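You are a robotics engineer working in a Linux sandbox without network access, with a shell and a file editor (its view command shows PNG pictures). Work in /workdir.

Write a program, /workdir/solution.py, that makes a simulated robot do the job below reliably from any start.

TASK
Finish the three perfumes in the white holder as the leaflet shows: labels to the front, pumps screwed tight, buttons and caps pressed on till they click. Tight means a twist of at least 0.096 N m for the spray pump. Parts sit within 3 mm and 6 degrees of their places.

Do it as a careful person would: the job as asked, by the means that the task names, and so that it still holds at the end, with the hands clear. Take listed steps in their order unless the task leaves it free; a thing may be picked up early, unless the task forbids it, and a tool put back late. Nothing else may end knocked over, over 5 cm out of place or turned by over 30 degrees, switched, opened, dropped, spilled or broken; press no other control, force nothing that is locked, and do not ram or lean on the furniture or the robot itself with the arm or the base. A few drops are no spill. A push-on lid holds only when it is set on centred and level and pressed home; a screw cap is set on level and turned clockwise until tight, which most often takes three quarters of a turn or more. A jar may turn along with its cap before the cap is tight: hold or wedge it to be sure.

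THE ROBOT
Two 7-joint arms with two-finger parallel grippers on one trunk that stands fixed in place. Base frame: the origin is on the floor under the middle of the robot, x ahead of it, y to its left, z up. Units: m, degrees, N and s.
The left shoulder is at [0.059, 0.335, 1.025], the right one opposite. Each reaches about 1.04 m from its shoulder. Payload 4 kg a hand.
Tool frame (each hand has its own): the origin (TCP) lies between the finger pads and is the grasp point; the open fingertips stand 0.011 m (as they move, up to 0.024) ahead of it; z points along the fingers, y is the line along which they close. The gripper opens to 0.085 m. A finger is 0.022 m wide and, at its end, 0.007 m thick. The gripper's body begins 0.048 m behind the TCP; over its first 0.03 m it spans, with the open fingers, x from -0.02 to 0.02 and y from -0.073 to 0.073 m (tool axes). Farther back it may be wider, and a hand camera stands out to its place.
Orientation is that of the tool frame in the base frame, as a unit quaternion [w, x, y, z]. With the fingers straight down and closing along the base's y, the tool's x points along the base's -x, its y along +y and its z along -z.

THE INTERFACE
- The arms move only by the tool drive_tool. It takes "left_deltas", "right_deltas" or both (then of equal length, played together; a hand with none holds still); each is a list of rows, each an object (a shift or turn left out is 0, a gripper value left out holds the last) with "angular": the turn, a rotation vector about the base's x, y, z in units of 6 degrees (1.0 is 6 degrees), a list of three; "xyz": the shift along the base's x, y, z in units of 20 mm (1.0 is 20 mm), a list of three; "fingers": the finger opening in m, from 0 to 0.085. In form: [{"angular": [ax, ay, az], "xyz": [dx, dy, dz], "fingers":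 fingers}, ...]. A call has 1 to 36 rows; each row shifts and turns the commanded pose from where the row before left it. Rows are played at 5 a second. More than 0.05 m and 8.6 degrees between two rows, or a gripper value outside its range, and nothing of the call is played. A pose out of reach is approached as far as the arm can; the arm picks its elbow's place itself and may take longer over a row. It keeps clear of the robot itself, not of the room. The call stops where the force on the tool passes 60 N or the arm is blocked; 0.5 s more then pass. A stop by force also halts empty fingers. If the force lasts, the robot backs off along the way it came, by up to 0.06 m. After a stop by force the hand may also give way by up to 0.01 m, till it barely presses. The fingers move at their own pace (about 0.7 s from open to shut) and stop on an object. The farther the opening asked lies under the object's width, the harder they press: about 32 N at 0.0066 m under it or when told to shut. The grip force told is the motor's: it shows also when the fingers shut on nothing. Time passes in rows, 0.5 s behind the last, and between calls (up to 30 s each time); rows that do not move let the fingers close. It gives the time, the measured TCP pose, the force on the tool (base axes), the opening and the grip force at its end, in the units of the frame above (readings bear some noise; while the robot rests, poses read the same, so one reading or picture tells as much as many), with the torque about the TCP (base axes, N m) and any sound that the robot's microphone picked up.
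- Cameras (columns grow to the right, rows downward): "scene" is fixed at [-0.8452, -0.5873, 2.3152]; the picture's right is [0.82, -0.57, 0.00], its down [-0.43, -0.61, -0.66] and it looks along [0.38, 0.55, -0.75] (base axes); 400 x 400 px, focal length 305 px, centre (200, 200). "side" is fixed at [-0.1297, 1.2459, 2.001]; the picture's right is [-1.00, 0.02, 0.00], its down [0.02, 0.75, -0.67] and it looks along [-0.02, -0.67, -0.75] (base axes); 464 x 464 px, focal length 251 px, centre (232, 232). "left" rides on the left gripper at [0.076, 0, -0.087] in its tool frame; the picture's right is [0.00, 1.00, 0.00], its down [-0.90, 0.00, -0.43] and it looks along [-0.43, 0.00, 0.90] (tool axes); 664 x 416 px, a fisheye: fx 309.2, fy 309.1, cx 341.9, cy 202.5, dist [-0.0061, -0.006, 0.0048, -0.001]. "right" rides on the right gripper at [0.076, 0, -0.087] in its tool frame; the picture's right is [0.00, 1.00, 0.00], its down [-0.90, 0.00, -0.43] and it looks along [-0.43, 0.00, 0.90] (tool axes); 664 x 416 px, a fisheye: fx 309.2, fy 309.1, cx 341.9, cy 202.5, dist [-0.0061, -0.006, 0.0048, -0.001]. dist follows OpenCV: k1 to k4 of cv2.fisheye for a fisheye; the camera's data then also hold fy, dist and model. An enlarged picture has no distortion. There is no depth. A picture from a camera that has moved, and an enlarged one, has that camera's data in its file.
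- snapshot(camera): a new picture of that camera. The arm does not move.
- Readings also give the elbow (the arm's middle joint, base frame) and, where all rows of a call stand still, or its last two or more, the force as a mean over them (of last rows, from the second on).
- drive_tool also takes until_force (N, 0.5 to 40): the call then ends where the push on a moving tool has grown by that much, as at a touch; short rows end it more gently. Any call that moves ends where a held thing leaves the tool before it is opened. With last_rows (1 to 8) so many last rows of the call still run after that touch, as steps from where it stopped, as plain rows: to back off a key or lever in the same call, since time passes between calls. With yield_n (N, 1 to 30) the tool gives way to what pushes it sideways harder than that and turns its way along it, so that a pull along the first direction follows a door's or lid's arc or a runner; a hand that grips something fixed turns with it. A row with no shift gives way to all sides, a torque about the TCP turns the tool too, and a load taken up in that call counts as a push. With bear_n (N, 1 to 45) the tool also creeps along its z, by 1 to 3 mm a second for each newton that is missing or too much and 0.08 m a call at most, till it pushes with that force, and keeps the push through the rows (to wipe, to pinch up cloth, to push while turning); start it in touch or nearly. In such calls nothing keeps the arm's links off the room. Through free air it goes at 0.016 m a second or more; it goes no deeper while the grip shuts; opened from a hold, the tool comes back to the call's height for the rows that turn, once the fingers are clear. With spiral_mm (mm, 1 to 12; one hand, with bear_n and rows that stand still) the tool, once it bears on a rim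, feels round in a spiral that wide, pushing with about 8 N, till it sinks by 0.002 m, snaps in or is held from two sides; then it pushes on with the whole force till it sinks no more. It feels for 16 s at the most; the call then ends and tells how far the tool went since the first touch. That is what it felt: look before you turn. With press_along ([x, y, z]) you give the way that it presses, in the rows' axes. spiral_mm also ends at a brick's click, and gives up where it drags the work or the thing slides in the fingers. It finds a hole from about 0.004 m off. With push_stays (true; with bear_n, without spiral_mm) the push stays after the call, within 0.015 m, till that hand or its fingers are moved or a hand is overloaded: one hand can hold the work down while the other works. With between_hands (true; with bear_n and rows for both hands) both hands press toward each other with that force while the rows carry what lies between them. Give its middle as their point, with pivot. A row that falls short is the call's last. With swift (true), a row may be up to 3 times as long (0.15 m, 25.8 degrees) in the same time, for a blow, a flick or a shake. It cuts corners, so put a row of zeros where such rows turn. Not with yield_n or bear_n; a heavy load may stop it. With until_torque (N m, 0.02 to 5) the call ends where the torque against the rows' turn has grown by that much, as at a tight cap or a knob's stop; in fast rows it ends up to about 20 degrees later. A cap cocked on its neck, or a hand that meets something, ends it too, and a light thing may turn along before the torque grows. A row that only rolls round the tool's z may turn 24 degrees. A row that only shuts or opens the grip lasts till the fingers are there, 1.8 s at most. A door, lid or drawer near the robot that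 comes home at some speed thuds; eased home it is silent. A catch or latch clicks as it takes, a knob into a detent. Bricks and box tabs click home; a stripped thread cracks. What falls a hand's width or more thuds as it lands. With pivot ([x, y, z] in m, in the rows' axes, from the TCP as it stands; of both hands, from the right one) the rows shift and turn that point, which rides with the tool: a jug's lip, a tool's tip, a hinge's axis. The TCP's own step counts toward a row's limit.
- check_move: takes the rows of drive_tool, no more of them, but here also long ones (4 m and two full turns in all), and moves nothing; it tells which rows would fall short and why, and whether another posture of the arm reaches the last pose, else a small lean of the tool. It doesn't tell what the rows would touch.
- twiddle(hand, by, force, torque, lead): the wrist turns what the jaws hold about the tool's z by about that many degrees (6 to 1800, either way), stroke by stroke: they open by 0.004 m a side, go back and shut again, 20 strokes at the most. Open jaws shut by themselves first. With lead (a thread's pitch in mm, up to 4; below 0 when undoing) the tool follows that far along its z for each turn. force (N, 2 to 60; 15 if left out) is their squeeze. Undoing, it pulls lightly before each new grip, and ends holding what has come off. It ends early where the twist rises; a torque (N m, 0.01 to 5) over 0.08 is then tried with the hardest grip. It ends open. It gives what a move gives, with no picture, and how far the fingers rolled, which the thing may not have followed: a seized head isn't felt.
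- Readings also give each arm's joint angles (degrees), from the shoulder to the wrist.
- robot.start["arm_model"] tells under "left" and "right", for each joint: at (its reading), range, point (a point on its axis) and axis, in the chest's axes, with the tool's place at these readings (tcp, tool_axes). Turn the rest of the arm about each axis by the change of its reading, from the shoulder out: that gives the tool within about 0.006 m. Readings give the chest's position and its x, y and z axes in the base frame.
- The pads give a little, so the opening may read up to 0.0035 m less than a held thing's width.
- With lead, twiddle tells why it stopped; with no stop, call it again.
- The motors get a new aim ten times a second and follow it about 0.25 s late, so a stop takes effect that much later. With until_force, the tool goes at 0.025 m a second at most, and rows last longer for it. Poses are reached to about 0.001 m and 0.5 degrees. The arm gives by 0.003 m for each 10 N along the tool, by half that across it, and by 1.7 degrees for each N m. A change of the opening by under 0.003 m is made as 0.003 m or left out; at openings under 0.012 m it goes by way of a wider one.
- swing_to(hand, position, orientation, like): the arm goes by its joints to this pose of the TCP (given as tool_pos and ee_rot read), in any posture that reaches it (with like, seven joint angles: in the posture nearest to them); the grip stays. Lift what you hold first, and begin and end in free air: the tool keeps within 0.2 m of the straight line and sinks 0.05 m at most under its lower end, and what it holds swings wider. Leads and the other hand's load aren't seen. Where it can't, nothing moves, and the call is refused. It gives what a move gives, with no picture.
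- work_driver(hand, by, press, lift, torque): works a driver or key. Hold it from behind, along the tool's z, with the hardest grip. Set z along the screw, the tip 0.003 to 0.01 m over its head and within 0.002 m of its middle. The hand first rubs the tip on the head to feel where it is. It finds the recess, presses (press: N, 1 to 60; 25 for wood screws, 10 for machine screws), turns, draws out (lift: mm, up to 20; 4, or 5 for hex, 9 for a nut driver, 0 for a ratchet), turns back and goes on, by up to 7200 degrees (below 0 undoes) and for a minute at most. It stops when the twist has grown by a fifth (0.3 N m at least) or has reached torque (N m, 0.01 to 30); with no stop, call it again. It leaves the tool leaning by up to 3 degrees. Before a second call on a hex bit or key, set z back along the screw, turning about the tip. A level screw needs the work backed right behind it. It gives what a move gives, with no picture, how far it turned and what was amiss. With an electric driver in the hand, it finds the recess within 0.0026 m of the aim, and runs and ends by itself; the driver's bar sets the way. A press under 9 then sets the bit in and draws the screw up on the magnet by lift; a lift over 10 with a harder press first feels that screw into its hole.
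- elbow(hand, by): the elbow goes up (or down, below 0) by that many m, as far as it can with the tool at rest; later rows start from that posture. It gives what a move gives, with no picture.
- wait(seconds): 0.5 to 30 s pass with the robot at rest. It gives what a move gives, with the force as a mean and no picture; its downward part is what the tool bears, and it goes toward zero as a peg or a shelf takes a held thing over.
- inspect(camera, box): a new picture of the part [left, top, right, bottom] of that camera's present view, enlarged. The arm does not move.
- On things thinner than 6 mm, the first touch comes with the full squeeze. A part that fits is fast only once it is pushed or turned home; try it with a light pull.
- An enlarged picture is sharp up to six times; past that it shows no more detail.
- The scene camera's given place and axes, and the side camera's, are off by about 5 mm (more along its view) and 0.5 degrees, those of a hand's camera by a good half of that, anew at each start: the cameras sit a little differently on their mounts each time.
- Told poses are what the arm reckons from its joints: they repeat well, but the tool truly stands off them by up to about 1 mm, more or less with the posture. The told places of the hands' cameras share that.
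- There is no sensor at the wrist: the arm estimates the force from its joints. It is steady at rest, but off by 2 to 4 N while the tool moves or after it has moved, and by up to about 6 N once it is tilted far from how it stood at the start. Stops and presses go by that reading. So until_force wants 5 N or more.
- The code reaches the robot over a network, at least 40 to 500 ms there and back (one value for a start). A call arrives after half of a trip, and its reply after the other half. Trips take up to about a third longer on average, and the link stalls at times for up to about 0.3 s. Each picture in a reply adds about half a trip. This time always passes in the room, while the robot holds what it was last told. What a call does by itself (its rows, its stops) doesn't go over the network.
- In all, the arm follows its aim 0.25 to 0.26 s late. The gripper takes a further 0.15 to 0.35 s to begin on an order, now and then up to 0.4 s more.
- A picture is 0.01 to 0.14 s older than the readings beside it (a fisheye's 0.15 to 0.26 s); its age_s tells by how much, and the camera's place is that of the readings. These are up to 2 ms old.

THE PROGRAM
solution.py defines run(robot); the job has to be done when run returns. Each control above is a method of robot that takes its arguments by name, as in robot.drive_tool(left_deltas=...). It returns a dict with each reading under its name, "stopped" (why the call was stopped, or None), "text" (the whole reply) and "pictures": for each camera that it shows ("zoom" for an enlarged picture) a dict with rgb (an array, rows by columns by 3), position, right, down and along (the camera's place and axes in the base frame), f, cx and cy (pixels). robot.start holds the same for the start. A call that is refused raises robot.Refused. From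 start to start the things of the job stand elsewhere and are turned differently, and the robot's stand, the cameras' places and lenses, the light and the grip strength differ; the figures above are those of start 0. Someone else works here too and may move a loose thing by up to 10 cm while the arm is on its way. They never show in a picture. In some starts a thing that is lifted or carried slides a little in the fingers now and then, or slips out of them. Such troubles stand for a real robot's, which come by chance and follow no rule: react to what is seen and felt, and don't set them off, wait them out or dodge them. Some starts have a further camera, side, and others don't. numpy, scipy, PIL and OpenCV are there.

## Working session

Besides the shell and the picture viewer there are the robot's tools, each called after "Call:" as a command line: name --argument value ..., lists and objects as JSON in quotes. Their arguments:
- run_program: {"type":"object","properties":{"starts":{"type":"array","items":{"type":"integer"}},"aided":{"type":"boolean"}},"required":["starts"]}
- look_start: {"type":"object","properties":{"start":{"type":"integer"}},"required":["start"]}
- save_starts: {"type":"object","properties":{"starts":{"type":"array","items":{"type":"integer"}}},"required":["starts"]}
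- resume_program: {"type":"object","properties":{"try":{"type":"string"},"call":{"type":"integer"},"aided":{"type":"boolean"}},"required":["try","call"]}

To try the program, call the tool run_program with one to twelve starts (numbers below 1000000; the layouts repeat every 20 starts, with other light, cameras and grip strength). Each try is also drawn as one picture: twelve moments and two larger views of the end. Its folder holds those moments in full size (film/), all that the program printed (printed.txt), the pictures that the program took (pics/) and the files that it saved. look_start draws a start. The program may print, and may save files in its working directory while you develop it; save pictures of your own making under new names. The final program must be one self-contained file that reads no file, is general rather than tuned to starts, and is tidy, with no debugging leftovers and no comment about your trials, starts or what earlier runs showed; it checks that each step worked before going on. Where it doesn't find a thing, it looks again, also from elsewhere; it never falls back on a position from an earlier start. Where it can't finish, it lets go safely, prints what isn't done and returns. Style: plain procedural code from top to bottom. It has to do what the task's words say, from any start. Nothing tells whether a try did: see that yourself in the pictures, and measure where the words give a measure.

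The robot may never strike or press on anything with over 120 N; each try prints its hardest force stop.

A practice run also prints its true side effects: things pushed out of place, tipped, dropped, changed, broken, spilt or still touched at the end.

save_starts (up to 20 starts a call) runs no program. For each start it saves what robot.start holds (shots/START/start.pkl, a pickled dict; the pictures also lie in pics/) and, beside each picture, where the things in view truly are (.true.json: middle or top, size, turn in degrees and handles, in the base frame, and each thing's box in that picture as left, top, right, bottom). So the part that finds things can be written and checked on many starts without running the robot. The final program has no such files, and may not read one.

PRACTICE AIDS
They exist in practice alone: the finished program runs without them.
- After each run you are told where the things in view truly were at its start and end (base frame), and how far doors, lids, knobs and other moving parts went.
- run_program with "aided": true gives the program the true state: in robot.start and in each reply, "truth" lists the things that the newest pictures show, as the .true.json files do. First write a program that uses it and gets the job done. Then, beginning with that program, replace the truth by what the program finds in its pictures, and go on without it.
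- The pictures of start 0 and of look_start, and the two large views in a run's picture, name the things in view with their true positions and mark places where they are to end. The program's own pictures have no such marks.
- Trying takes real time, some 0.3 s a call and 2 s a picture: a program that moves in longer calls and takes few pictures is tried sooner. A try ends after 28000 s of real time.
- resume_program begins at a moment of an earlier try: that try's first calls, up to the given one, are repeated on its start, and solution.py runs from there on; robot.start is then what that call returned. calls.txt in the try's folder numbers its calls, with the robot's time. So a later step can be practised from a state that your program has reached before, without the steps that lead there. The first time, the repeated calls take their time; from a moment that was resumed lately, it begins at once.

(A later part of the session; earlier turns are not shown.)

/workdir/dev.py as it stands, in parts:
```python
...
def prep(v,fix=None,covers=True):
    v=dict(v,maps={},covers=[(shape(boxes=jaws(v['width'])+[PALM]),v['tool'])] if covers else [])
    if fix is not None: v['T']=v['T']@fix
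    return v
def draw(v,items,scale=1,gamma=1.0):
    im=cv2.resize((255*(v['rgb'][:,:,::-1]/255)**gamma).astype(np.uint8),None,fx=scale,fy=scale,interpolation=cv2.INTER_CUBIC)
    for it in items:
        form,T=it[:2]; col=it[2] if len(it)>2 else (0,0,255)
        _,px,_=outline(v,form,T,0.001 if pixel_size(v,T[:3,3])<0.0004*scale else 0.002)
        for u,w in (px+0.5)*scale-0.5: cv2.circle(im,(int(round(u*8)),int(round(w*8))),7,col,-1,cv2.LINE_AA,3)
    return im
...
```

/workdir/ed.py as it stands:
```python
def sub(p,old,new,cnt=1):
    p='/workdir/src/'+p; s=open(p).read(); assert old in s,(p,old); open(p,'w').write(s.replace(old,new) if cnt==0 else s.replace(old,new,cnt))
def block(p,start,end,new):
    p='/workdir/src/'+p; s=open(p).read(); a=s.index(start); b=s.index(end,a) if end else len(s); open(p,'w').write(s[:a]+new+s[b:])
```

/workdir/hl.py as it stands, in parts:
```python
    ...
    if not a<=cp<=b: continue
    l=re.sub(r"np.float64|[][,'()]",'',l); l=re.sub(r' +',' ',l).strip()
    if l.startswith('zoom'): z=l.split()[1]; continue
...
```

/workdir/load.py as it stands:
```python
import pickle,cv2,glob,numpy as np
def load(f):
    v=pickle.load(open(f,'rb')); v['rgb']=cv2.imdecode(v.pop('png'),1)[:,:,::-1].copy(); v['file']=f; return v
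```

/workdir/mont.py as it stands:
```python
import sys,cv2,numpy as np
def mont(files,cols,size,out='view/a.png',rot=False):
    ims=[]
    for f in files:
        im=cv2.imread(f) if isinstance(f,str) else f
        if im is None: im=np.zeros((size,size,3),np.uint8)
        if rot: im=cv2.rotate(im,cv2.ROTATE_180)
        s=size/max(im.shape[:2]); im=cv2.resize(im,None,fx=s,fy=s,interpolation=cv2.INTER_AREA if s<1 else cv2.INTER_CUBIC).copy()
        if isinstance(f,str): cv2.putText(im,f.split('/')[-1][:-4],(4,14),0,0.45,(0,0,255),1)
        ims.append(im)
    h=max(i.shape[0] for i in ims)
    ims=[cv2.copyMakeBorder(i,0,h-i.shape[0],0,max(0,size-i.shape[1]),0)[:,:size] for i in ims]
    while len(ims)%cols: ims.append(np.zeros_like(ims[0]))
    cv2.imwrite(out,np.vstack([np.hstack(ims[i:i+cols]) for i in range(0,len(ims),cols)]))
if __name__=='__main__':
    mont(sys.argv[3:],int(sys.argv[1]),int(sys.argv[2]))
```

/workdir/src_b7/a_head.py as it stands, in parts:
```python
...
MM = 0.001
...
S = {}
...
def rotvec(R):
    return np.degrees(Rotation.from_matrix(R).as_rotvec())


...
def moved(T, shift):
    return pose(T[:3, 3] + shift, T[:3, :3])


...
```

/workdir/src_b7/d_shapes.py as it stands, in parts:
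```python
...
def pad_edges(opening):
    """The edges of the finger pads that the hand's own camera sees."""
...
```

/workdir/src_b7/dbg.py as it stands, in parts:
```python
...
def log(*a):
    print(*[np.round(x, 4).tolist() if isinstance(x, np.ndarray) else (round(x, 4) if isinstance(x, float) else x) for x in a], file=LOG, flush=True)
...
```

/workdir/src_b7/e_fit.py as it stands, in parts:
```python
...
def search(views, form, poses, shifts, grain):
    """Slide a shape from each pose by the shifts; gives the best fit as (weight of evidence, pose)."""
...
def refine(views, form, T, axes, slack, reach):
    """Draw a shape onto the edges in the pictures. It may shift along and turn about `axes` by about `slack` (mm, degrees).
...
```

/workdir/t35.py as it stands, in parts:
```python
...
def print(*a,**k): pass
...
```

Call:
run_program --starts '[2000,2001,2003,2004,2005,2006,2009,2010,2011,2014]' --aided true

```text
start 2000: the program ran to its end; ended at 2818 s after 1623 calls; force stops 0; side effects: none; picture: runs/032_start2000/film.png
truly, at the start (base frame, m): square bottle middle [0.781, 0.209, 0.78], turned -178.0 degrees; square bottle middle [0.613, 0.537, 0.78], turned -172.0 degrees; square bottle middle [0.611, 0.6, 0.78], turned 16.0 degrees; spray pump middle [0.539, -0.155, 0.787], turned -94.0 degrees; spray button middle [0.545, 0.279, 0.748], turned -57.0 degrees; tall overcap middle [0.668, -0.116, 0.756], turned 134.0 degrees; spray pump middle [0.579, 0.067, 0.757], turned -81.0 degrees; spray button middle [0.569, 0.166, 0.748], turned -61.0 degrees; tall overcap middle [0.683, 0.026, 0.756], turned 174.0 degrees; spray pump middle [0.543, -0.097, 0.787], turned -94.0 degrees; spray button middle [0.616, 0.24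, 0.746], turned 130.0 degrees; tall overcap middle [0.745, -0.093, 0.756], turned -113.0 degrees; pump rest middle [0.543, -0.097, 0.77], turned -94.0 degrees
truly, at the end (base frame, m): square bottle middle [0.686, 0.31, 0.788], turned -90.0 degrees; square bottle middle [0.685, 0.23, 0.788], turned -88.0 degrees; square bottle middle [0.66, 0.134, 0.804], turned -86.0 degrees; spray pump middle [0.662, 0.314, 0.804], turned -33.0 degrees; spray button middle [0.545, 0.279, 0.748], turned -57.0 degrees; tall overcap middle [0.668, -0.116, 0.756], turned 134.0 degrees; spray pump middle [0.685, 0.23, 0.802], turned -162.0 degrees; spray button middle [0.569, 0.166, 0.748], turned -61.0 degrees; tall overcap middle [0.683, 0.026, 0.756], turned 174.0 degrees; spray pump middle [0.543, -0.097, 0.787], turned -94.0 degrees; spray button middle [0.616, 0.24, 0.746], turned 130.0 degrees; tall overcap middle [0.745, -0.093, 0.756], turned -113.0 degrees; pressure gauge middle [0.605, 0.715, 0.766], turned -90.0 degrees; gauge rest middle [0.605, 0.715, 0.748], turned -90.0 degrees
purple bottle: dropped for practice
purple bottle: it is nowhere to be seen
green bottle: dropped for practice
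purple bottle: it is nowhere to be seen
pink bottle: dropped for practice
green pump: dropped for practice
pink pump: dropped for practice
pink pump: it is nowhere to be seen
pink pump: it is nowhere to be seen
not done: the bottle of the purple perfume
not done: the pump of the purple perfume
not done: the pump of the pink perfume
not done: the button of the purple perfume
not done: the button of the green perfume
not done: the button of the pink perfume
not done: the cap of the purple perfume
not done: the cap of the green perfume
not done: the cap of the pink perfume

start 2001: the program ran to its end; ended at 22 s after 16 calls; force stops 0; side effects: none; picture: runs/032_start2001/film.png
truly, at the start (base frame, m): square bottle middle [0.594, 0.376, 0.78], turned 89.0 degrees; square bottle middle [0.656, 0.229, 0.78], turned -69.0 degrees; square bottle middle [0.665, 0.315, 0.78], turned 93.0 degrees; spray pump middle [0.586, -0.343, 0.787], turned -104.0 degrees; spray button middle [0.636, -0.116, 0.746], turned -5.0 degrees; tall overcap middle [0.754, -0.147, 0.756], turned -142.0 degrees; spray pump middle [0.636, -0.166, 0.758], turned -43.0 degrees; spray button middle [0.57, -0.09, 0.746], turned 136.0 degrees; tall overcap middle [0.515, -0.326, 0.756], turned 110.0 degrees; spray pump middle [0.599, -0.287, 0.787], turned -104.0 degrees; spray button middle [0.577, 0.127, 0.748], turned -68.0 degrees; tall overcap middle [0.768, 0.1, 0.756], turned -11.0 degrees; pump rest middle [0.599, -0.287, 0.77], turned -104.0 degrees; pressure gauge middle [0.605, 0.515, 0.766], turned -90.0 degrees; gauge rest middle [0.605, 0.515, 0.748], turned -90.0 degrees
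truly, at the end (base frame, m): square bottle middle [0.594, 0.376, 0.78], turned 89.0 degrees; square bottle middle [0.656, 0.229, 0.78], turned -69.0 degrees; square bottle middle [0.665, 0.315, 0.78], turned 93.0 degrees; spray pump middle [0.586, -0.343, 0.787], turned -104.0 degrees; spray button middle [0.636, -0.116, 0.746], turned -5.0 degrees; tall overcap middle [0.754, -0.147, 0.756], turned -142.0 degrees; spray pump middle [0.636, -0.166, 0.758], turned -43.0 degrees; spray button middle [0.57, -0.09, 0.746], turned 136.0 degrees; tall overcap middle [0.515, -0.326, 0.756], turned 110.0 degrees; spray pump middle [0.599, -0.287, 0.787], turned -104.0 degrees; spray button middle [0.577, 0.127, 0.748], turned -68.0 degrees; tall overcap middle [0.768, 0.1, 0.756], turned -11.0 degrees; pressure gauge middle [0.605, 0.515, 0.766], turned -90.0 degrees; gauge rest middle [0.605, 0.515, 0.748], turned -90.0 degrees; inlet frame middle [0.565, 0.65, 0.746], turned -90.0 degrees; inlet frame middle [0.655, 0.65, 0.746], turned -90.0 degrees
holder: the left camera does not show its fingers
not done: the bottle of the purple perfume
not done: the bottle of the green perfume
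not done: the bottle of the pink perfume
not done: the pump of the purple perfume
not done: the pump of the green perfume
not done: the pump of the pink perfume
not done: the button of the purple perfume
not done: the button of the green perfume
not done: the button of the pink perfume
not done: the cap of the purple perfume
not done: the cap of the green perfume
not done: the cap of the pink perfume

start 2003: the program ran to its end; ended at 2143 s after 1442 calls; force stops 0; side effects: none; picture: runs/032_start2003/film.png
truly, at the start (base frame, m): square bottle middle [0.696, 0.337, 0.78], turned 88.0 degrees; square bottle middle [0.546, 0.304, 0.78], turned -63.0 degrees; square bottle middle [0.617, 0.282, 0.78], turned 119.0 degrees; spray pump middle [0.597, -0.247, 0.787], turned -112.0 degrees; spray button middle [0.592, 0.129, 0.748], turned -84.0 degrees; tall overcap middle [0.731, -0.198, 0.756], turned 82.0 degrees; spray pump middle [0.58, -0.068, 0.757], turned -69.0 degrees; spray button middle [0.664, -0.061, 0.746], turned -61.0 degrees; tall overcap middle [0.519, -0.276, 0.756], turned 146.0 degrees; spray pump middle [0.618, -0.193, 0.787], turned -112.0 degrees; spray button middle [0.558, 0.192, 0.746], turned 80.0 degrees; tall overcap middle [0.603, 0.012, 0.756], turned -169.0 degrees; pump rest middle [0.618, -0.193, 0.77], turned -112.0 degrees
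truly, at the end (base frame, m): square bottle middle [0.685, 0.21, 0.788], turned -88.0 degrees; square bottle middle [0.685, 0.14, 0.793], turned -89.0 degrees; square bottle middle [0.685, 0.049, 0.788], turned 91.0 degrees; spray pump middle [0.685, 0.21, 0.802], turned -117.0 degrees; spray button middle [0.593, 0.13, 0.748], turned -83.0 degrees; tall overcap middle [0.731, -0.198, 0.756], turned 82.0 degrees; spray pump middle [0.58, -0.068, 0.757], turned -69.0 degrees; spray button middle [0.664, -0.061, 0.746], turned -61.0 degrees; tall overcap middle [0.519, -0.276, 0.756], turned 146.0 degrees; spray pump middle [0.685, 0.049, 0.802], turned -162.0 degrees; spray button middle [0.558, 0.192, 0.746], turned 80.0 degrees; tall overcap middle [0.603, 0.012, 0.756], turned -169.0 degrees; pressure gauge middle [0.605, 0.615, 0.766], turned -90.0 degrees; gauge rest middle [0.605, 0.615, 0.748], turned -90.0 degrees; inlet frame middle [0.565, 0.75, 0.746], turned -90.0 degrees; inlet frame middle [0.655, 0.75, 0.746], turned -90.0 degrees
purple bottle: dropped for practice
green bottle: dropped for practice
green bottle: it is nowhere to be seen
green bottle: it is nowhere to be seen
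purple pump: dropped for practice
pink pump: dropped for practice
purple pump: a move was stopped: stopped in row 6 (left hand): the held thing left the tool; the commanded pose is now the measured one
purple pump: it is nowhere to be seen
not done: the bottle of the green perfume
not done: the pump of the green perfume
not done: the button of the purple perfume
not done: the button of the green perfume
not done: the button of the pink perfume
not done: the cap of the purple perfume
not done: the cap of the green perfume
not done: the cap of the pink perfume

start 2004: the program ran to its end; ended at 2234 s after 1151 calls; force stops 0; side effects: pf cap1 on the floor; picture: runs/032_start2004/film.png
truly, at the start (base frame, m): square bottle middle [0.519, 0.209, 0.78], turned 19.0 degrees; square bottle middle [0.686, 0.263, 0.78], turned -63.0 degrees; square bottle middle [0.816, 0.166, 0.78], turned 60.0 degrees; spray pump middle [0.725, -0.356, 0.758], turned 49.0 degrees; spray button middle [0.569, -0.046, 0.746], turned -95.0 degrees; tall overcap middle [0.669, -0.385, 0.756], turned -35.0 degrees; spray pump middle [0.649, -0.219, 0.787], turned -64.0 degrees; spray button middle [0.532, -0.107, 0.746], turned 81.0 degrees; tall overcap middle [0.534, -0.237, 0.756], turned 43.0 degrees; spray pump middle [0.674, -0.272, 0.787], turned -64.0 degrees; spray button middle [0.563, 0.034, 0.746], turned -87.0 degrees; tall overcap middle [0.748, -0.135, 0.756], turned -54.0 degrees; pump rest middle [0.674, -0.272, 0.77], turned -64.0 degrees
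truly, at the end (base frame, m): square bottle middle [0.685, 0.06, 0.788], turned -89.0 degrees; square bottle middle [0.685, -0.02, 0.788], turned -89.0 degrees; square bottle middle [0.559, -0.231, 0.755], turned -6.0 degrees; spray pump middle [0.685, 0.06, 0.802], turned -104.0 degrees; spray button middle [0.569, -0.046, 0.746], turned -95.0 degrees; tall overcap middle [0.669, -0.385, 0.756], turned -35.0 degrees; spray pump middle [0.685, -0.02, 0.802], turned -43.0 degrees; spray button middle [0.532, -0.107, 0.746], turned 81.0 degrees; tall overcap middle [0.292, 0.06, 0.016], turned -60.0 degrees; spray pump middle [0.674, -0.271, 0.787], turned -64.0 degrees; spray button middle [0.563, 0.034, 0.746], turned -87.0 degrees; tall overcap middle [0.748, -0.135, 0.756], turned -54.0 degrees; pressure gauge middle [0.605, 0.465, 0.766], turned -90.0 degrees; inlet frame middle [0.565, 0.6, 0.746], turned -90.0 degrees; gauge rest middle [0.605, 0.465, 0.748], turned -90.0 degrees; inlet frame middle [0.655, 0.6, 0.746], turned -90.0 degrees
pink bottle: dropped for practice
purple bottle: dropped for practice
purple bottle: it is nowhere to be seen
purple bottle: it is nowhere to be seen
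green pump: dropped for practice
pink pump: dropped for practice
not done: the bottle of the purple perfume
not done: the pump of the purple perfume
not done: the button of the purple perfume
not done: the button of the green perfume
not done: the button of the pink perfume
not done: the cap of the purple perfume
not done: the cap of the green perfume
not done: the cap of the pink perfume

start 2005: the program crashed; ended at 3531 s after 1945 calls; force stops 0; side effects: none; picture: runs/032_start2005/film.png
truly, at the start (base frame, m): square bottle middle [0.854, 0.311, 0.78], turned 103.0 degrees; square bottle middle [0.66, 0.29, 0.78], turned -148.0 degrees; square bottle middle [0.524, 0.246, 0.78], turned 124.0 degrees; spray pump middle [0.609, -0.321, 0.757], turned -135.0 degrees; spray button middle [0.61, 0.196, 0.748], turned -68.0 degrees; tall overcap middle [0.711, -0.19, 0.756], turned -121.0 degrees; spray pump middle [0.56, -0.097, 0.758], turned -153.0 degrees; spray button middle [0.594, 0.061, 0.748], turned -58.0 degrees; tall overcap middle [0.635, -0.167, 0.756], turned -109.0 degrees; spray pump middle [0.568, -0.194, 0.787], turned -87.0 degrees; spray button middle [0.536, 0.057, 0.746], turned 71.0 degrees; tall overcap middle [0.546, -0.036, 0.756], turned -163.0 degrees; pump rest middle [0.568, -0.194, 0.77], turned -87.0 degrees; leaflet middle [0.856, -0.02, 0.873], turned -90.0 degrees
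truly, at the end (base frame, m): square bottle middle [0.686, 0.16, 0.788], turned -90.0 degrees; square bottle middle [0.686, 0.079, 0.788], turned -90.0 degrees; square bottle middle [0.603, 0.295, 0.755], turned -135.0 degrees; spray pump middle [0.609, -0.321, 0.757], turned -135.0 degrees; spray button middle [0.64, 0.232, 0.748], turned -65.0 degrees; tall overcap middle [0.711, -0.19, 0.756], turned -121.0 degrees; spray pump middle [0.56, -0.097, 0.758], turned -153.0 degrees; spray button middle [0.594, 0.061, 0.748], turned -58.0 degrees; tall overcap middle [0.635, -0.167, 0.756], turned -109.0 degrees; spray pump middle [0.568, -0.194, 0.787], turned -87.0 degrees; spray button middle [0.513, 0.078, 0.746], turned -172.0 degrees; tall overcap middle [0.546, -0.036, 0.756], turned -163.0 degrees; leaflet middle [0.856, -0.02, 0.873], turned -90.0 degrees; pump rest middle [0.568, -0.194, 0.77], turned -87.0 degrees
purple bottle: dropped for practice
purple bottle: it is nowhere to be seen
purple bottle: it is no longer there
pink bottle: dropped for practice
purple bottle: a move was stopped: stopped in row 11 (left hand): the held thing left the tool; the commanded pose is now the measured one
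purple bottle: it is no longer there
purple bottle: it is nowhere to be seen
too many attempts

start 2006: the program ran to its end; ended at 1669 s after 1028 calls; force stops 0; side effects: none; picture: runs/032_start2006/film.png
truly, at the start (base frame, m): square bottle middle [0.748, 0.225, 0.78], turned 44.0 degrees; square bottle middle [0.597, 0.259, 0.78], turned -19.0 degrees; square bottle middle [0.577, 0.059, 0.78], turned -162.0 degrees; spray pump middle [0.554, -0.403, 0.787], turned -95.0 degrees; spray button middle [0.516, -0.034, 0.748], turned -104.0 degrees; tall overcap middle [0.649, -0.321, 0.756], turned -5.0 degrees; spray pump middle [0.589, -0.185, 0.757], turned -137.0 degrees; spray button middle [0.541, -0.072, 0.748], turned -92.0 degrees; tall overcap middle [0.726, -0.348, 0.756], turned -18.0 degrees; spray pump middle [0.56, -0.345, 0.787], turned -95.0 degrees; spray button middle [0.674, 0.204, 0.746], turned -78.0 degrees; tall overcap middle [0.691, -0.218, 0.756], turned -139.0 degrees; pump rest middle [0.56, -0.345, 0.77], turned -95.0 degrees; pressure gauge middle [0.605, 0.465, 0.766], turned -90.0 degrees; gauge rest middle [0.605, 0.465, 0.748], turned -90.0 degrees
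truly, at the end (base frame, m): square bottle middle [0.685, 0.06, 0.788], turned -89.0 degrees; square bottle middle [0.686, -0.02, 0.788], turned -90.0 degrees; square bottle middle [0.685, -0.1, 0.788], turned -89.0 degrees; spray pump middle [0.685, 0.06, 0.802], turned -59.0 degrees; spray button middle [0.516, -0.034, 0.748], turned -104.0 degrees; tall overcap middle [0.649, -0.321, 0.756], turned -5.0 degrees; spray pump middle [0.665, -0.034, 0.804], turned -165.0 degrees; spray button middle [0.541, -0.073, 0.748], turned -92.0 degrees; tall overcap middle [0.726, -0.348, 0.756], turned -18.0 degrees; spray pump middle [0.685, -0.1, 0.802], turned -87.0 degrees; spray button middle [0.674, 0.204, 0.746], turned -78.0 degrees; tall overcap middle [0.691, -0.218, 0.756], turned -139.0 degrees; pressure gauge middle [0.605, 0.465, 0.766], turned -90.0 degrees; inlet frame middle [0.565, 0.6, 0.746], turned -90.0 degrees; gauge rest middle [0.605, 0.465, 0.748], turned -90.0 degrees; pump rest middle [0.56, -0.345, 0.77], turned -95.0 degrees
purple bottle: dropped for practice
purple pump: a move was stopped: stopped in row 4 (right hand): the held thing left the tool; the commanded pose is now the measured one
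green pump: a move was stopped: stopped in row 6 (right hand): the held thing left the tool; the commanded pose is now the measured one
green pump: dropped for practice
green pump: it is nowhere to be seen
green pump: it is nowhere to be seen
not done: the pump of the green perfume
not done: the button of the purple perfume
not done: the button of the green perfume
not done: the button of the pink perfume
not done: the cap of the purple perfume
not done: the cap of the green perfume
not done: the cap of the pink perfume

start 2009: the program crashed; ended at 3405 s after 2011 calls; force stops 0; side effects: pf pump1 on the floor; picture: runs/032_start2009/film.png
truly, at the start (base frame, m): square bottle middle [0.65, 0.378, 0.78], turned 139.0 degrees; square bottle middle [0.751, 0.238, 0.78], turned 16.0 degrees; square bottle middle [0.711, 0.301, 0.78], turned -35.0 degrees; spray pump middle [0.586, -0.392, 0.757], turned -16.0 degrees; spray button middle [0.522, 0.048, 0.746], turned 93.0 degrees; tall overcap middle [0.72, -0.288, 0.756], turned 8.0 degrees; spray pump middle [0.554, -0.109, 0.758], turned 158.0 degrees; spray button middle [0.612, -0.039, 0.748], turned -93.0 degrees; tall overcap middle [0.509, -0.368, 0.756], turned -173.0 degrees; spray pump middle [0.589, -0.277, 0.787], turned -95.0 degrees; spray button middle [0.632, 0.221, 0.746], turned -155.0 degrees; tall overcap middle [0.652, -0.124, 0.756], turned -59.0 degrees; pump rest middle [0.589, -0.277, 0.77], turned -95.0 degrees; pressure gauge middle [0.605, 0.515, 0.766], turned -90.0 degrees; gauge rest middle [0.605, 0.515, 0.748], turned -90.0 degrees
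truly, at the end (base frame, m): square bottle middle [0.685, 0.109, 0.788], turned -90.0 degrees; square bottle middle [0.685, 0.029, 0.788], turned -90.0 degrees; square bottle middle [0.685, -0.062, 0.784], turned -90.0 degrees; spray pump middle [0.864, 0.014, 0.764], turned 42.0 degrees; spray button middle [0.51, 0.046, 0.746], turned -171.0 degrees; tall overcap middle [0.72, -0.288, 0.756], turned 8.0 degrees; spray pump middle [0.654, -0.658, 0.017], turned 52.0 degrees; spray button middle [0.612, -0.039, 0.748], turned -93.0 degrees; tall overcap middle [0.509, -0.368, 0.756], turned -173.0 degrees; spray pump middle [0.589, -0.277, 0.787], turned -95.0 degrees; spray button middle [0.632, 0.221, 0.746], turned -155.0 degrees; tall overcap middle [0.652, -0.124, 0.756], turned -59.0 degrees; pump rest middle [0.589, -0.277, 0.77], turned -95.0 degrees; leaflet middle [0.975, 0.011, 0.873], turned -105.0 degrees
purple bottle: dropped for practice
purple bottle: it is nowhere to be seen
purple bottle: it is nowhere to be seen
green pump: dropped for practice
green pump: it is nowhere to be seen
pink pump: a move was stopped: stopped in row 27 (right hand): the held thing left the tool; the commanded pose is now the measured one
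green pump: a move was stopped: the pose is out of reach
green pump: it is nowhere to be seen
pink pump: dropped for practice
pink pump: a move was stopped: the pose is out of reach
pink pump: it is nowhere to be seen
too many attempts

start 2010: the program ran to its end; ended at 2497 s after 1606 calls; force stops 0; side effects: none; picture: runs/032_start2010/film.png
truly, at the start (base frame, m): square bottle middle [0.653, 0.209, 0.78], turned 143.0 degrees; square bottle middle [0.555, 0.146, 0.78], turned 30.0 degrees; square bottle middle [0.768, 0.197, 0.78], turned -52.0 degrees; spray pump middle [0.584, -0.42, 0.787], turned -87.0 degrees; spray button middle [0.569, -0.142, 0.748], turned -127.0 degrees; tall overcap middle [0.697, -0.339, 0.756], turned 30.0 degrees; spray pump middle [0.549, -0.27, 0.758], turned 161.0 degrees; spray button middle [0.547, -0.206, 0.746], turned 99.0 degrees; tall overcap middle [0.519, -0.418, 0.756], turned -3.0 degrees; spray pump middle [0.581, -0.362, 0.787], turned -87.0 degrees; spray button middle [0.533, -0.032, 0.748], turned -64.0 degrees; tall overcap middle [0.653, -0.424, 0.756], turned 64.0 degrees; pump rest middle [0.581, -0.362, 0.77], turned -87.0 degrees
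truly, at the end (base frame, m): square bottle middle [0.685, 0.059, 0.788], turned -90.0 degrees; square bottle middle [0.624, -0.021, 0.766], turned -90.0 degrees; square bottle middle [0.684, -0.101, 0.788], turned -90.0 degrees; spray pump middle [0.707, 0.047, 0.804], turned -49.0 degrees; spray button middle [0.54, -0.142, 0.746], turned -88.0 degrees; tall overcap middle [0.697, -0.339, 0.756], turned 30.0 degrees; spray pump middle [0.549, -0.27, 0.758], turned 161.0 degrees; spray button middle [0.547, -0.206, 0.746], turned 99.0 degrees; tall overcap middle [0.519, -0.418, 0.756], turned -3.0 degrees; spray pump middle [0.559, 0.028, 0.758], turned 16.0 degrees; spray button middle [0.53, -0.035, 0.748], turned -62.0 degrees; tall overcap middle [0.653, -0.424, 0.756], turned 64.0 degrees; pressure gauge middle [0.605, 0.465, 0.766], turned -90.0 degrees; inlet frame middle [0.565, 0.6, 0.746], turned -90.0 degrees; gauge rest middle [0.605, 0.465, 0.748], turned -90.0 degrees; pump rest middle [0.581, -0.362, 0.77], turned -87.0 degrees
purple bottle: dropped for practice
green bottle: dropped for practice
green bottle: it is nowhere to be seen
pink bottle: dropped for practice
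green bottle: it is nowhere to be seen
purple pump: dropped for practice
pink pump: dropped for practice
pink pump: it is nowhere to be seen
purple pump: a move was stopped: stopped in row 5 (left hand): the held thing left the tool; the commanded pose is now the measured one
pink pump: it is nowhere to be seen
purple pump: the fingers met something on the way down
purple pump: the fingers met something on the way down
purple pump: the fingers met something on the way down
purple pump: the fingers met something on the way down
purple pump: the fingers met something on the way down
purple pump: the fingers met something on the way down
not done: the bottle of the green perfume
not done: the pump of the purple perfume
not done: the pump of the green perfume
not done: the pump of the pink perfume
not done: the button of the purple perfume
not done: the button of the green perfume
not done: the button of the pink perfume
not done: the cap of the purple perfume
not done: the cap of the green perfume
not done: the cap of the pink perfume

start 2011: the program ran to its end; ended at 2130 s after 1365 calls; force stops 0; side effects: pf button0 on the floor; pf bottle2 broken; picture: runs/032_start2011/film.png
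truly, at the start (base frame, m): square bottle middle [0.52, 0.249, 0.78], turned -85.0 degrees; square bottle middle [0.581, 0.095, 0.78], turned -3.0 degrees; square bottle middle [0.59, 0.523, 0.78], turned 129.0 degrees; spray pump middle [0.665, -0.211, 0.757], turned -63.0 degrees; spray button middle [0.526, 0.193, 0.746], turned -130.0 degrees; tall overcap middle [0.766, 0.046, 0.756], turned 44.0 degrees; spray pump middle [0.574, -0.008, 0.757], turned -67.0 degrees; spray button middle [0.57, 0.274, 0.748], turned -94.0 degrees; tall overcap middle [0.775, 0.241, 0.756], turned 2.0 degrees; spray pump middle [0.658, -0.082, 0.787], turned -90.0 degrees; spray button middle [0.587, 0.228, 0.746], turned 175.0 degrees; tall overcap middle [0.542, -0.072, 0.756], turned -164.0 degrees; pump rest middle [0.658, -0.082, 0.77], turned -90.0 degrees
truly, at the end (base frame, m): square bottle middle [0.685, 0.31, 0.788], turned -89.0 degrees; square bottle middle [0.685, 0.23, 0.788], turned -88.0 degrees; square bottle middle [-16.366, -5.988, -59.983], turned -161.0 degrees; spray pump middle [0.685, 0.31, 0.802], turned 15.0 degrees; spray button middle [0.742, 0.446, 0.006], turned 122.0 degrees; tall overcap middle [0.766, 0.046, 0.756], turned 44.0 degrees; spray pump middle [0.685, 0.23, 0.802], turned -136.0 degrees; spray button middle [0.57, 0.274, 0.748], turned -94.0 degrees; tall overcap middle [0.775, 0.241, 0.756], turned 2.0 degrees; spray pump middle [0.658, -0.082, 0.787], turned -90.0 degrees; spray button middle [0.547, 0.211, 0.746], turned -150.0 degrees; tall overcap middle [0.542, -0.072, 0.756], turned -164.0 degrees; pressure gauge middle [0.605, 0.715, 0.766], turned -90.0 degrees; gauge rest middle [0.605, 0.715, 0.748], turned -90.0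 degrees
purple bottle: dropped for practice
purple bottle: it is nowhere to be seen
green bottle: dropped for practice
purple bottle: it is nowhere to be seen
pink bottle: dropped for practice
green pump: dropped for practice
pink pump: dropped for practice
not done: the bottle of the purple perfume
not done: the pump of the purple perfume
not done: the button of the purple perfume
not done: the button of the green perfume
not done: the button of the pink perfume
not done: the cap of the purple perfume
not done: the cap of the green perfume
not done: the cap of the pink perfume

start 2014: the program ran to its end; ended at 2595 s after 1441 calls; force stops 0; side effects: none; picture: runs/032_start2014/film.png
truly, at the start (base frame, m): square bottle middle [0.796, 0.099, 0.78], turned 143.0 degrees; square bottle middle [0.773, 0.351, 0.78], turned -29.0 degrees; square bottle middle [0.76, 0.212, 0.78], turned 116.0 degrees; spray pump middle [0.637, -0.346, 0.758], turned 126.0 degrees; spray button middle [0.616, 0.089, 0.748], turned -59.0 degrees; tall overcap middle [0.721, -0.142, 0.756], turned -176.0 degrees; spray pump middle [0.557, -0.091, 0.758], turned 148.0 degrees; spray button middle [0.562, -0.007, 0.746], turned 61.0 degrees; tall overcap middle [0.722, -0.067, 0.756], turned -171.0 degrees; spray pump middle [0.575, -0.23, 0.787], turned -90.0 degrees; spray button middle [0.581, 0.069, 0.746], turned -59.0 degrees; tall overcap middle [0.828, -0.256, 0.756], turned 31.0 degrees; pump rest middle [0.575, -0.23, 0.77], turned -90.0 degrees
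truly, at the end (base frame, m): square bottle middle [0.685, 0.16, 0.788], turned -88.0 degrees; square bottle middle [0.686, 0.08, 0.788], turned -90.0 degrees; square bottle middle [0.685, 0.0, 0.788], turned -89.0 degrees; spray pump middle [0.685, 0.16, 0.802], turned -59.0 degrees; spray button middle [0.636, 0.103, 0.746], turned -80.0 degrees; tall overcap middle [0.721, -0.142, 0.756], turned -176.0 degrees; spray pump middle [0.723, 0.116, 0.764], turned 56.0 degrees; spray button middle [0.562, -0.007, 0.746], turned 61.0 degrees; tall overcap middle [0.722, -0.067, 0.756], turned -171.0 degrees; spray pump middle [0.685, 0.0, 0.802], turned -107.0 degrees; spray button middle [0.494, -0.009, 0.746], turned -97.0 degrees; tall overcap middle [0.828, -0.256, 0.756], turned 31.0 degrees; pressure gauge middle [0.605, 0.565, 0.766], turned -90.0 degrees; gauge rest middle [0.605, 0.565, 0.748], turned -90.0 degrees; inlet frame middle [0.565, 0.7, 0.746], turned -90.0 degrees; inlet frame middle [0.655, 0.7, 0.746], turned -90.0 degrees
purple bottle: dropped for practice
green bottle: dropped for practice
purple pump: dropped for practice
green pump: dropped for practice
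green pump: it is nowhere to be seen
pink pump: dropped for practice
green pump: it is nowhere to be seen
not done: the pump of the green perfume
not done: the button of the purple perfume
not done: the button of the green perfume
not done: the button of the pink perfume
not done: the cap of the purple perfume
not done: the cap of the green perfume
not done: the cap of the pink perfume
```

```bash
cd /workdir && cat runs/032_start2001/log.txt | cut -c1-200; cat vw.py; cat > t42.py <<'EOF'
exec(open("/workdir/dev.py").read())
S['mount']={}
ims=[]
for f in sorted(glob.glob('runs/032_start2001/v*.pkl')):
    view=prep(load(f)); hand=view['hand']
    form, camera, grid = pad_edges(view['width']), view['T'], np.arange(-6, 6.1, 0.5) * MM
    view = dict(view, covers=[])
    shifts = np.array(list(itertools.product(grid, grid))) @ camera[:3, :2].T
    poses = [moved(view['tool'], depth * MM * camera[:3, 2]) for depth in range(-12, 13, 2)]
    T0 = search([view], form, poses, shifts, 0.0006)[1]
    T, clear, _ = refine([view], form, T0, camera, (4, 4, 6, 0.35, 0.35, 0.35), 0.0015)
    print(f,clear,((T-view['tool'])[:3,3]@camera[:3,:3]*1000).round(1),view['rgb'].shape,view['rgb'].mean())
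    ims.append(draw(view,[(form,T)],1))
cv2.imwrite('view/a.png',np.hstack(ims))
EOF
python t42.py
```

```text
    r 5.5 [0.4618, -0.5191, 1.0503] [-0.1, -0.1, 0.3] err [1.8, 0.9, 0.3] F [0.2, -0.2, 0.3] M [0.22, 0.0, 0.1] w 0.0851 J -42 21 -25 81 8 79 17 ;  
    l 11.1 [0.5997, 0.4401, 1.0203] [0.0, 45.1, -0.4] err [-0.3, 0.1, 0.3] F [-0.9, 1.2, 0.8] M [0.17, -0.01, -0.25] w 0.0851 J -28 13 -11 115 -54 13 67 ;  
    l 12.3 [0.5997, 0.4402, 1.0203] [0.0, 45.0, -0.1] err [-0.3, 0.2, 0.3] F [-0.5, 1.9, 0.4] M [0.06, 0.02, -0.34] w 0.0851 J -28 13 -11 115 -53 13 67 ;  
  zoom 1 left finger
    l 14.5 [0.5991, 0.3003, 1.0204] [0.0, 45.0, -0.1] err [-0.9, 0.3, 0.4] F [-2.0, 0.4, 1.0] M [0.16, -0.02, -0.05] w 0.0851 J 28 11 28 119 -26 6 21 ;  
    l 15.8 [0.5994, 0.2995, 1.0206] [-0.1, 45.2, -0.2] err [-0.6, -0.5, 0.6] F [-0.9, -0.3, 0.0] M [0.19, -0.01, -0.01] w 0.0851 J 28 11 27 119 -26 6 21 ;  
  zoom 2 left finger
    l 17.9 [0.5998, 0.1506, 1.0207] [0.0, 45.2, 0.0] err [-0.2, 0.6, 0.7] F [-0.9, 0.8, -0.2] M [0.04, -0.11, -0.12] w 0.0851 J 74 23 61 112 -20 12 -5 ;  
    l 19.2 [0.5998, 0.1503, 1.0207] [-0.1, 45.2, -0.2] err [-0.2, 0.3, 0.7] F [-0.7, 0.3, -0.4] M [0.1, -0.09, -0.05] w 0.0851 J 74 23 61 112 -20 12 -5 ;  
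  zoom 3 left finger
TROUBLE holder the left camera does not show its fingers
    l 22.1 [0.4585, 0.5199, 1.0508] [-0.2, 0.2, -0.3] err [-1.5, -0.1, 0.8] F [0.5, 0.8, 0.0] M [0.03, -0.05, 0.0] w 0.0851 J 12 25 59 84 -21 82 47 ;  
from dev import *
d=sys.argv[1]; cols=int(sys.argv[2]); size=int(sys.argv[3]); idx=[int(a) for a in sys.argv[4:]]
fs=[f'runs/{d}/v{i:03d}.pkl' for i in idx] if idx else sorted(glob.glob(f'runs/{d}/v*.pkl'))
ims=[]
for f in fs:
    v=load(f); im=v['rgb'][:,:,::-1].copy(); cv2.putText(im,f[-7:-4]+' '+str(v['tag']),(5,24),0,0.8,(0,0,255),2); ims.append(im)
mont(ims,cols,size)
runs/032_start2001/v001.pkl 0.4555698585909394 [-4.7  1.7 -0.9] (664, 664, 3) 116.1324787100208
runs/032_start2001/v002.pkl 0.429655604531217 [-4.7  1.7 -0.8] (664, 664, 3) 120.2750074091547
runs/032_start2001/v003.pkl 0.4304222757328891 [-4.7  1.7 -0.9] (664, 664, 3) 120.68624876010064
```

View /workdir/view/a.png

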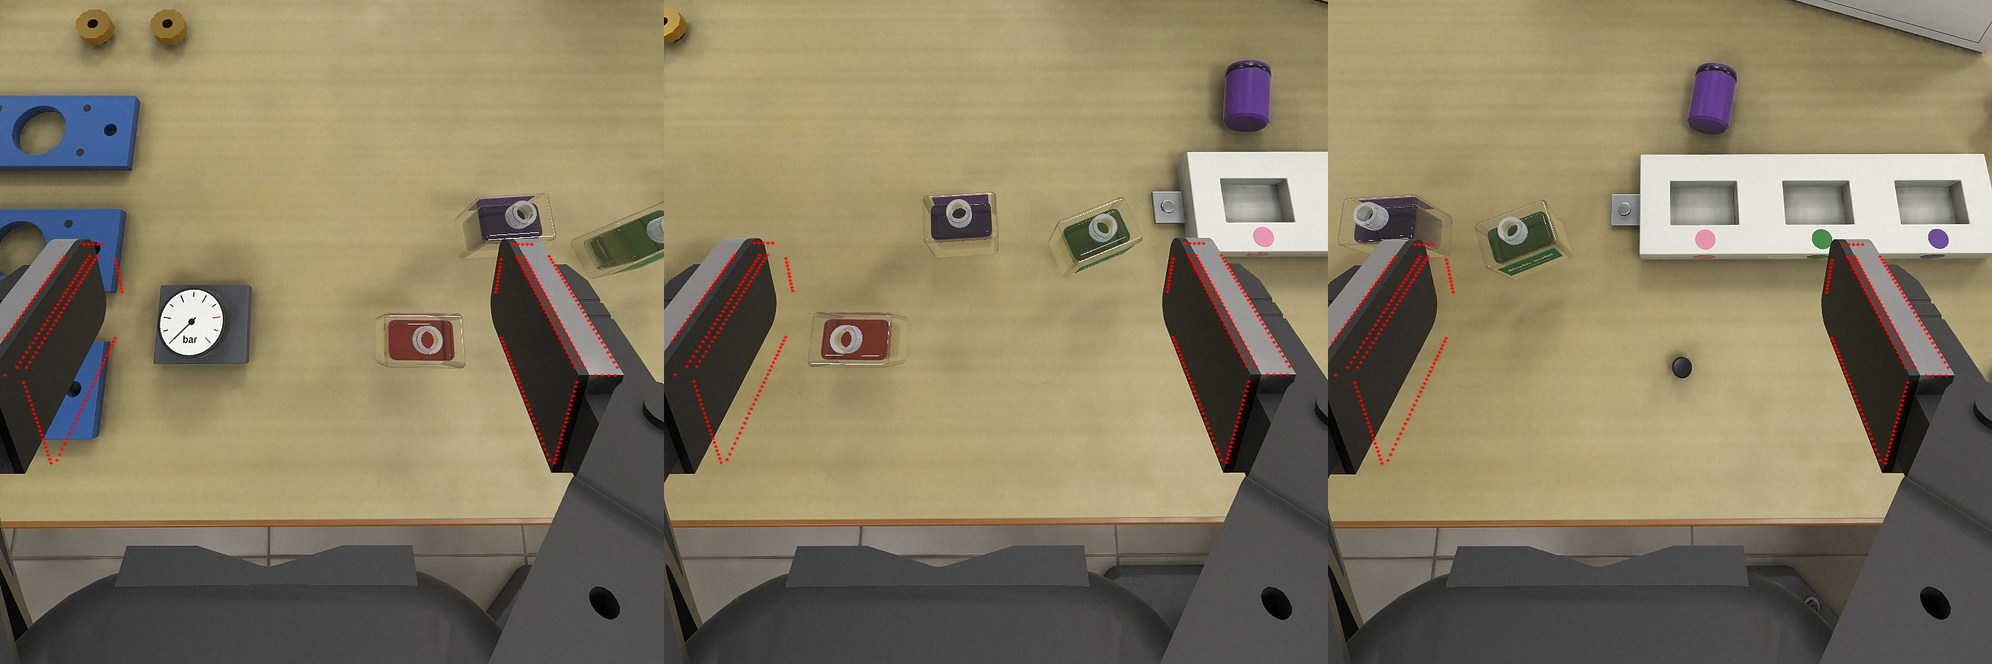

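```bash
cd /workdir && cat > t43.py <<'EOF'
exec(open("/workdir/dev.py").read())
import time
rows=[]
dirs=sorted(glob.glob('runs/02[5-7]_*')+glob.glob('runs/03*'))
for d in dirs[int(sys.argv[1])::2]:
  for f in sorted(glob.glob(d+'/v*.pkl'))[:9]:
    if pickle.load(open(f,'rb'))['tag']!='finger': continue
    w=load(f)
    view=prep(w); hand=view['hand']; t=time.time()
    form, camera, grid = pad_edges(view['width']), view['T'], np.arange(-14, 14.1, 0.5) * MM
    view = dict(view, covers=[])
    shifts = np.array(list(itertools.product(grid, grid))) @ camera[:3, :2].T
    poses = [moved(view['tool'], depth * MM * camera[:3, 2]) for depth in range(-20, 21, 2)]
    T0 = search([view], form, poses, shifts, 0.0006)[1]
    T, clear, _ = refine([view], form, T0, camera, (4, 4, 6, 0.35, 0.35, 0.35), 0.0015)
    print(f[5:],hand,round(clear,2),*((T-view['tool'])[:3,3]@camera[:3,:3]*1000).round(1),*(rotvec(camera[:3,:3].T@T[:3,:3]@view['tool'][:3,:3].T@camera[:3,:3])).round(2),round(time.time()-t,1),flush=True)
EOF
(OMP_NUM_THREADS=1 python t43.py 0 > /tmp/a.txt 2>&1 & OMP_NUM_THREADS=1 python t43.py 1 > /tmp/b.txt 2>&1; wait); cat /tmp/a.txt /tmp/b.txt > /tmp/c.txt; python - <<'EOF'
import numpy as np
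L=[l.split() for l in open('/tmp/c.txt')]
A=np.array([[float(x) for x in l[2:]] for l in L])
print(len(A),'mean',A.mean(0).round(2),'sd',A.std(0).round(2),'\nmin',A.min(0),'max',A.max(0))
for l,a in zip(L,A):
    if a[0]<0.76 or abs(a[1:3]).max()>5 or abs(a[3])>9: print(*l)
EOF
```

```text
137 mean [ 0.87 -0.13 -0.14  0.45 -0.    0.02  0.02  0.2 ] sd [0.03 2.24 1.77 3.72 0.05 0.09 0.16 0.01] 
min [ 0.8  -6.9  -5.4  -9.6  -0.15 -0.22 -0.41  0.2 ] max [0.92 4.1  5.7  8.1  0.12 0.28 0.4  0.3 ]
026_start36/v006.pkl right 0.89 -1.8 5.7 3.5 -0.06 -0.01 0.28 0.2
027_start41/v001.pkl left 0.87 2.9 1.1 -9.6 -0.02 0.08 0.07 0.2
032_start2009/v001.pkl left 0.86 -5.5 2.0 -1.3 0.06 0.08 0.13 0.2
031_start1006/v006.pkl right 0.89 1.4 -5.4 -5.0 0.04 0.1 -0.03 0.2
032_start2001/v001.pkl left 0.9 -6.9 -0.2 -5.5 -0.01 -0.03 -0.07 0.2
032_start2001/v002.pkl left 0.91 -6.9 -0.2 -5.5 -0.03 -0.03 -0.08 0.2
032_start2001/v003.pkl left 0.91 -6.9 -0.2 -5.5 -0.03 -0.03 -0.08 0.2
```

```bash
cd /workdir && python - <<'EOF'
from ed import *
sub('e_fit.py','np.arange(-6, 6.1, 0.5) * MM','np.arange(-14, 14.1, 0.5) * MM')
sub('e_fit.py','for depth in range(-12, 13, 2)]','for depth in range(-20, 21, 2)]')
EOF
cat > t44.py <<'EOF'
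import re,glob,numpy as np,collections
G=collections.defaultdict(list)
for f in sorted(glob.glob('runs/02[67]_*/log.txt')+glob.glob('runs/030*/log.txt')):
    prev=None; seenH=False
    for l in open(f):
        if l.startswith('plan'): prev='plan'
        elif l.startswith('in hand'): prev='hand'
        elif l.startswith('insert'): prev='insert'
        elif l.startswith('sight') and 'hidden' not in l:
            c,k=re.findall(r"'(\w+)'",l)[:2]; p,d=[np.array(eval(x)) for x in re.findall(r'\[.*?\]',l)]; cl=float(l.split()[-2])
            G[prev,k].append((np.hypot(*d[:2]),cl,f[5:16])); prev='next'
for k in sorted(G,key=str):
    a=np.array([g[:2] for g in G[k]]); o=np.argsort(-a[:,0])[:4]
    print(k,len(a),'med %.1f'%np.median(a[:,0]),'top',[(round(a[i,0],1),round(a[i,1],2),G[k][i][2][-2:]) for i in o],'clear low',np.sort(a[:,1])[:5].round(2))
EOF
python t44.py | sed 's/np.float64//g'
```

```text
('hand', 'bottle') 107 med 0.6 top [((1.7), (0.59), '67'), ((1.6), (0.59), '60'), ((1.5), (0.56), '36'), ((1.5), (0.61), '55')] clear low [0.42 0.46 0.47 0.51 0.52]
('hand', 'button') 97 med 0.6 top [((2.1), (0.77), '55'), ((1.7), (0.79), '60'), ((1.6), (0.74), '56'), ((1.6), (0.76), '47')] clear low [0.62 0.62 0.64 0.64 0.64]
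('hand', 'holder') 109 med 0.6 top [((2.7), (0.85), '66'), ((2.6), (0.81), '46'), ((1.7), (0.8), '49'), ((1.6), (0.81), '37')] clear low [0.65 0.67 0.67 0.69 0.69]
('hand', 'pump') 114 med 0.7 top [((2.9), (0.64), '60'), ((2.1), (0.54), '36'), ((1.9), (0.64), '48'), ((1.9), (0.67), '32')] clear low [0.44 0.45 0.49 0.52 0.54]
('insert', 'bottle') 108 med 0.5 top [((1.3), (0.7), '35'), ((1.1), (0.7), '37'), ((1.1), (0.72), '66'), ((1.0), (0.68), '32')] clear low [0.58 0.58 0.6  0.61 0.62]
('insert', 'button') 99 med 0.5 top [((1.8), (0.71), '36'), ((1.7), (0.71), '65'), ((1.7), (0.65), '33'), ((1.6), (0.63), '33')] clear low [0.61 0.63 0.65 0.65 0.66]
('insert', 'cap') 97 med 0.3 top [((1.3), (0.75), '49'), ((1.1), (0.64), '38'), ((1.0), (0.79), '54'), ((0.9), (0.66), '33')] clear low [0.6  0.62 0.64 0.64 0.65]
('insert', 'pump') 105 med 0.6 top [((1.4), (0.73), '62'), ((1.3), (0.69), '37'), ((1.3), (0.75), '67'), ((1.2), (0.76), '53')] clear low [0.6  0.61 0.63 0.64 0.64]
('next', 'bottle') 122 med 0.2 top [((0.8), (0.45), '40'), ((0.6), (0.57), '60'), ((0.6), (0.67), '48'), ((0.6), (0.63), '37')] clear low [0.45 0.52 0.52 0.54 0.55]
('next', 'button') 114 med 0.3 top [((5.7), (0.72), '63'), ((5.5), (0.01), '64'), ((4.0), (0.02), '48'), ((1.5), (0.81), '41')] clear low [0.01 0.02 0.38 0.43 0.55]
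('next', 'cap') 134 med 0.3 top [((1.2), (0.74), '66'), ((0.9), (0.27), '46'), ((0.7), (0.77), '58'), ((0.6), (0.59), '38')] clear low [0.23 0.24 0.25 0.26 0.26]
('next', 'pump') 485 med 0.4 top [((2.6), (0.69), '35'), ((2.5), (0.69), '35'), ((2.4), (0.7), '56'), ((2.4), (0.69), '35')] clear low [0.35 0.36 0.39 0.45 0.45]
('plan', 'bottle') 118 med 0.8 top [((1.8), (0.65), '66'), ((1.8), (0.7), '47'), ((1.8), (0.65), '60'), ((1.7), (0.68), '62')] clear low [0.48 0.49 0.53 0.54 0.58]
('plan', 'button') 112 med 0.9 top [((6.2), (0.01), '59'), ((5.5), (0.01), '34'), ((5.2), (0.39), '63'), ((4.5), (0.46), '37')] clear low [0.01 0.01 0.01 0.39 0.43]
('plan', 'cap') 133 med 0.7 top [((8.1), (0.08), '49'), ((6.9), (0.13), '58'), ((4.5), (0.01), '40'), ((4.4), (0.05), '54')] clear low [0.01 0.05 0.08 0.13 0.66]
('plan', 'pump') 134 med 0.8 top [((2.3), (0.54), '33'), ((2.0), (0.77), '56'), ((1.9), (0.7), '46'), ((1.9), (0.75), '60')] clear low [0.48 0.48 0.48 0.48 0.49]
```

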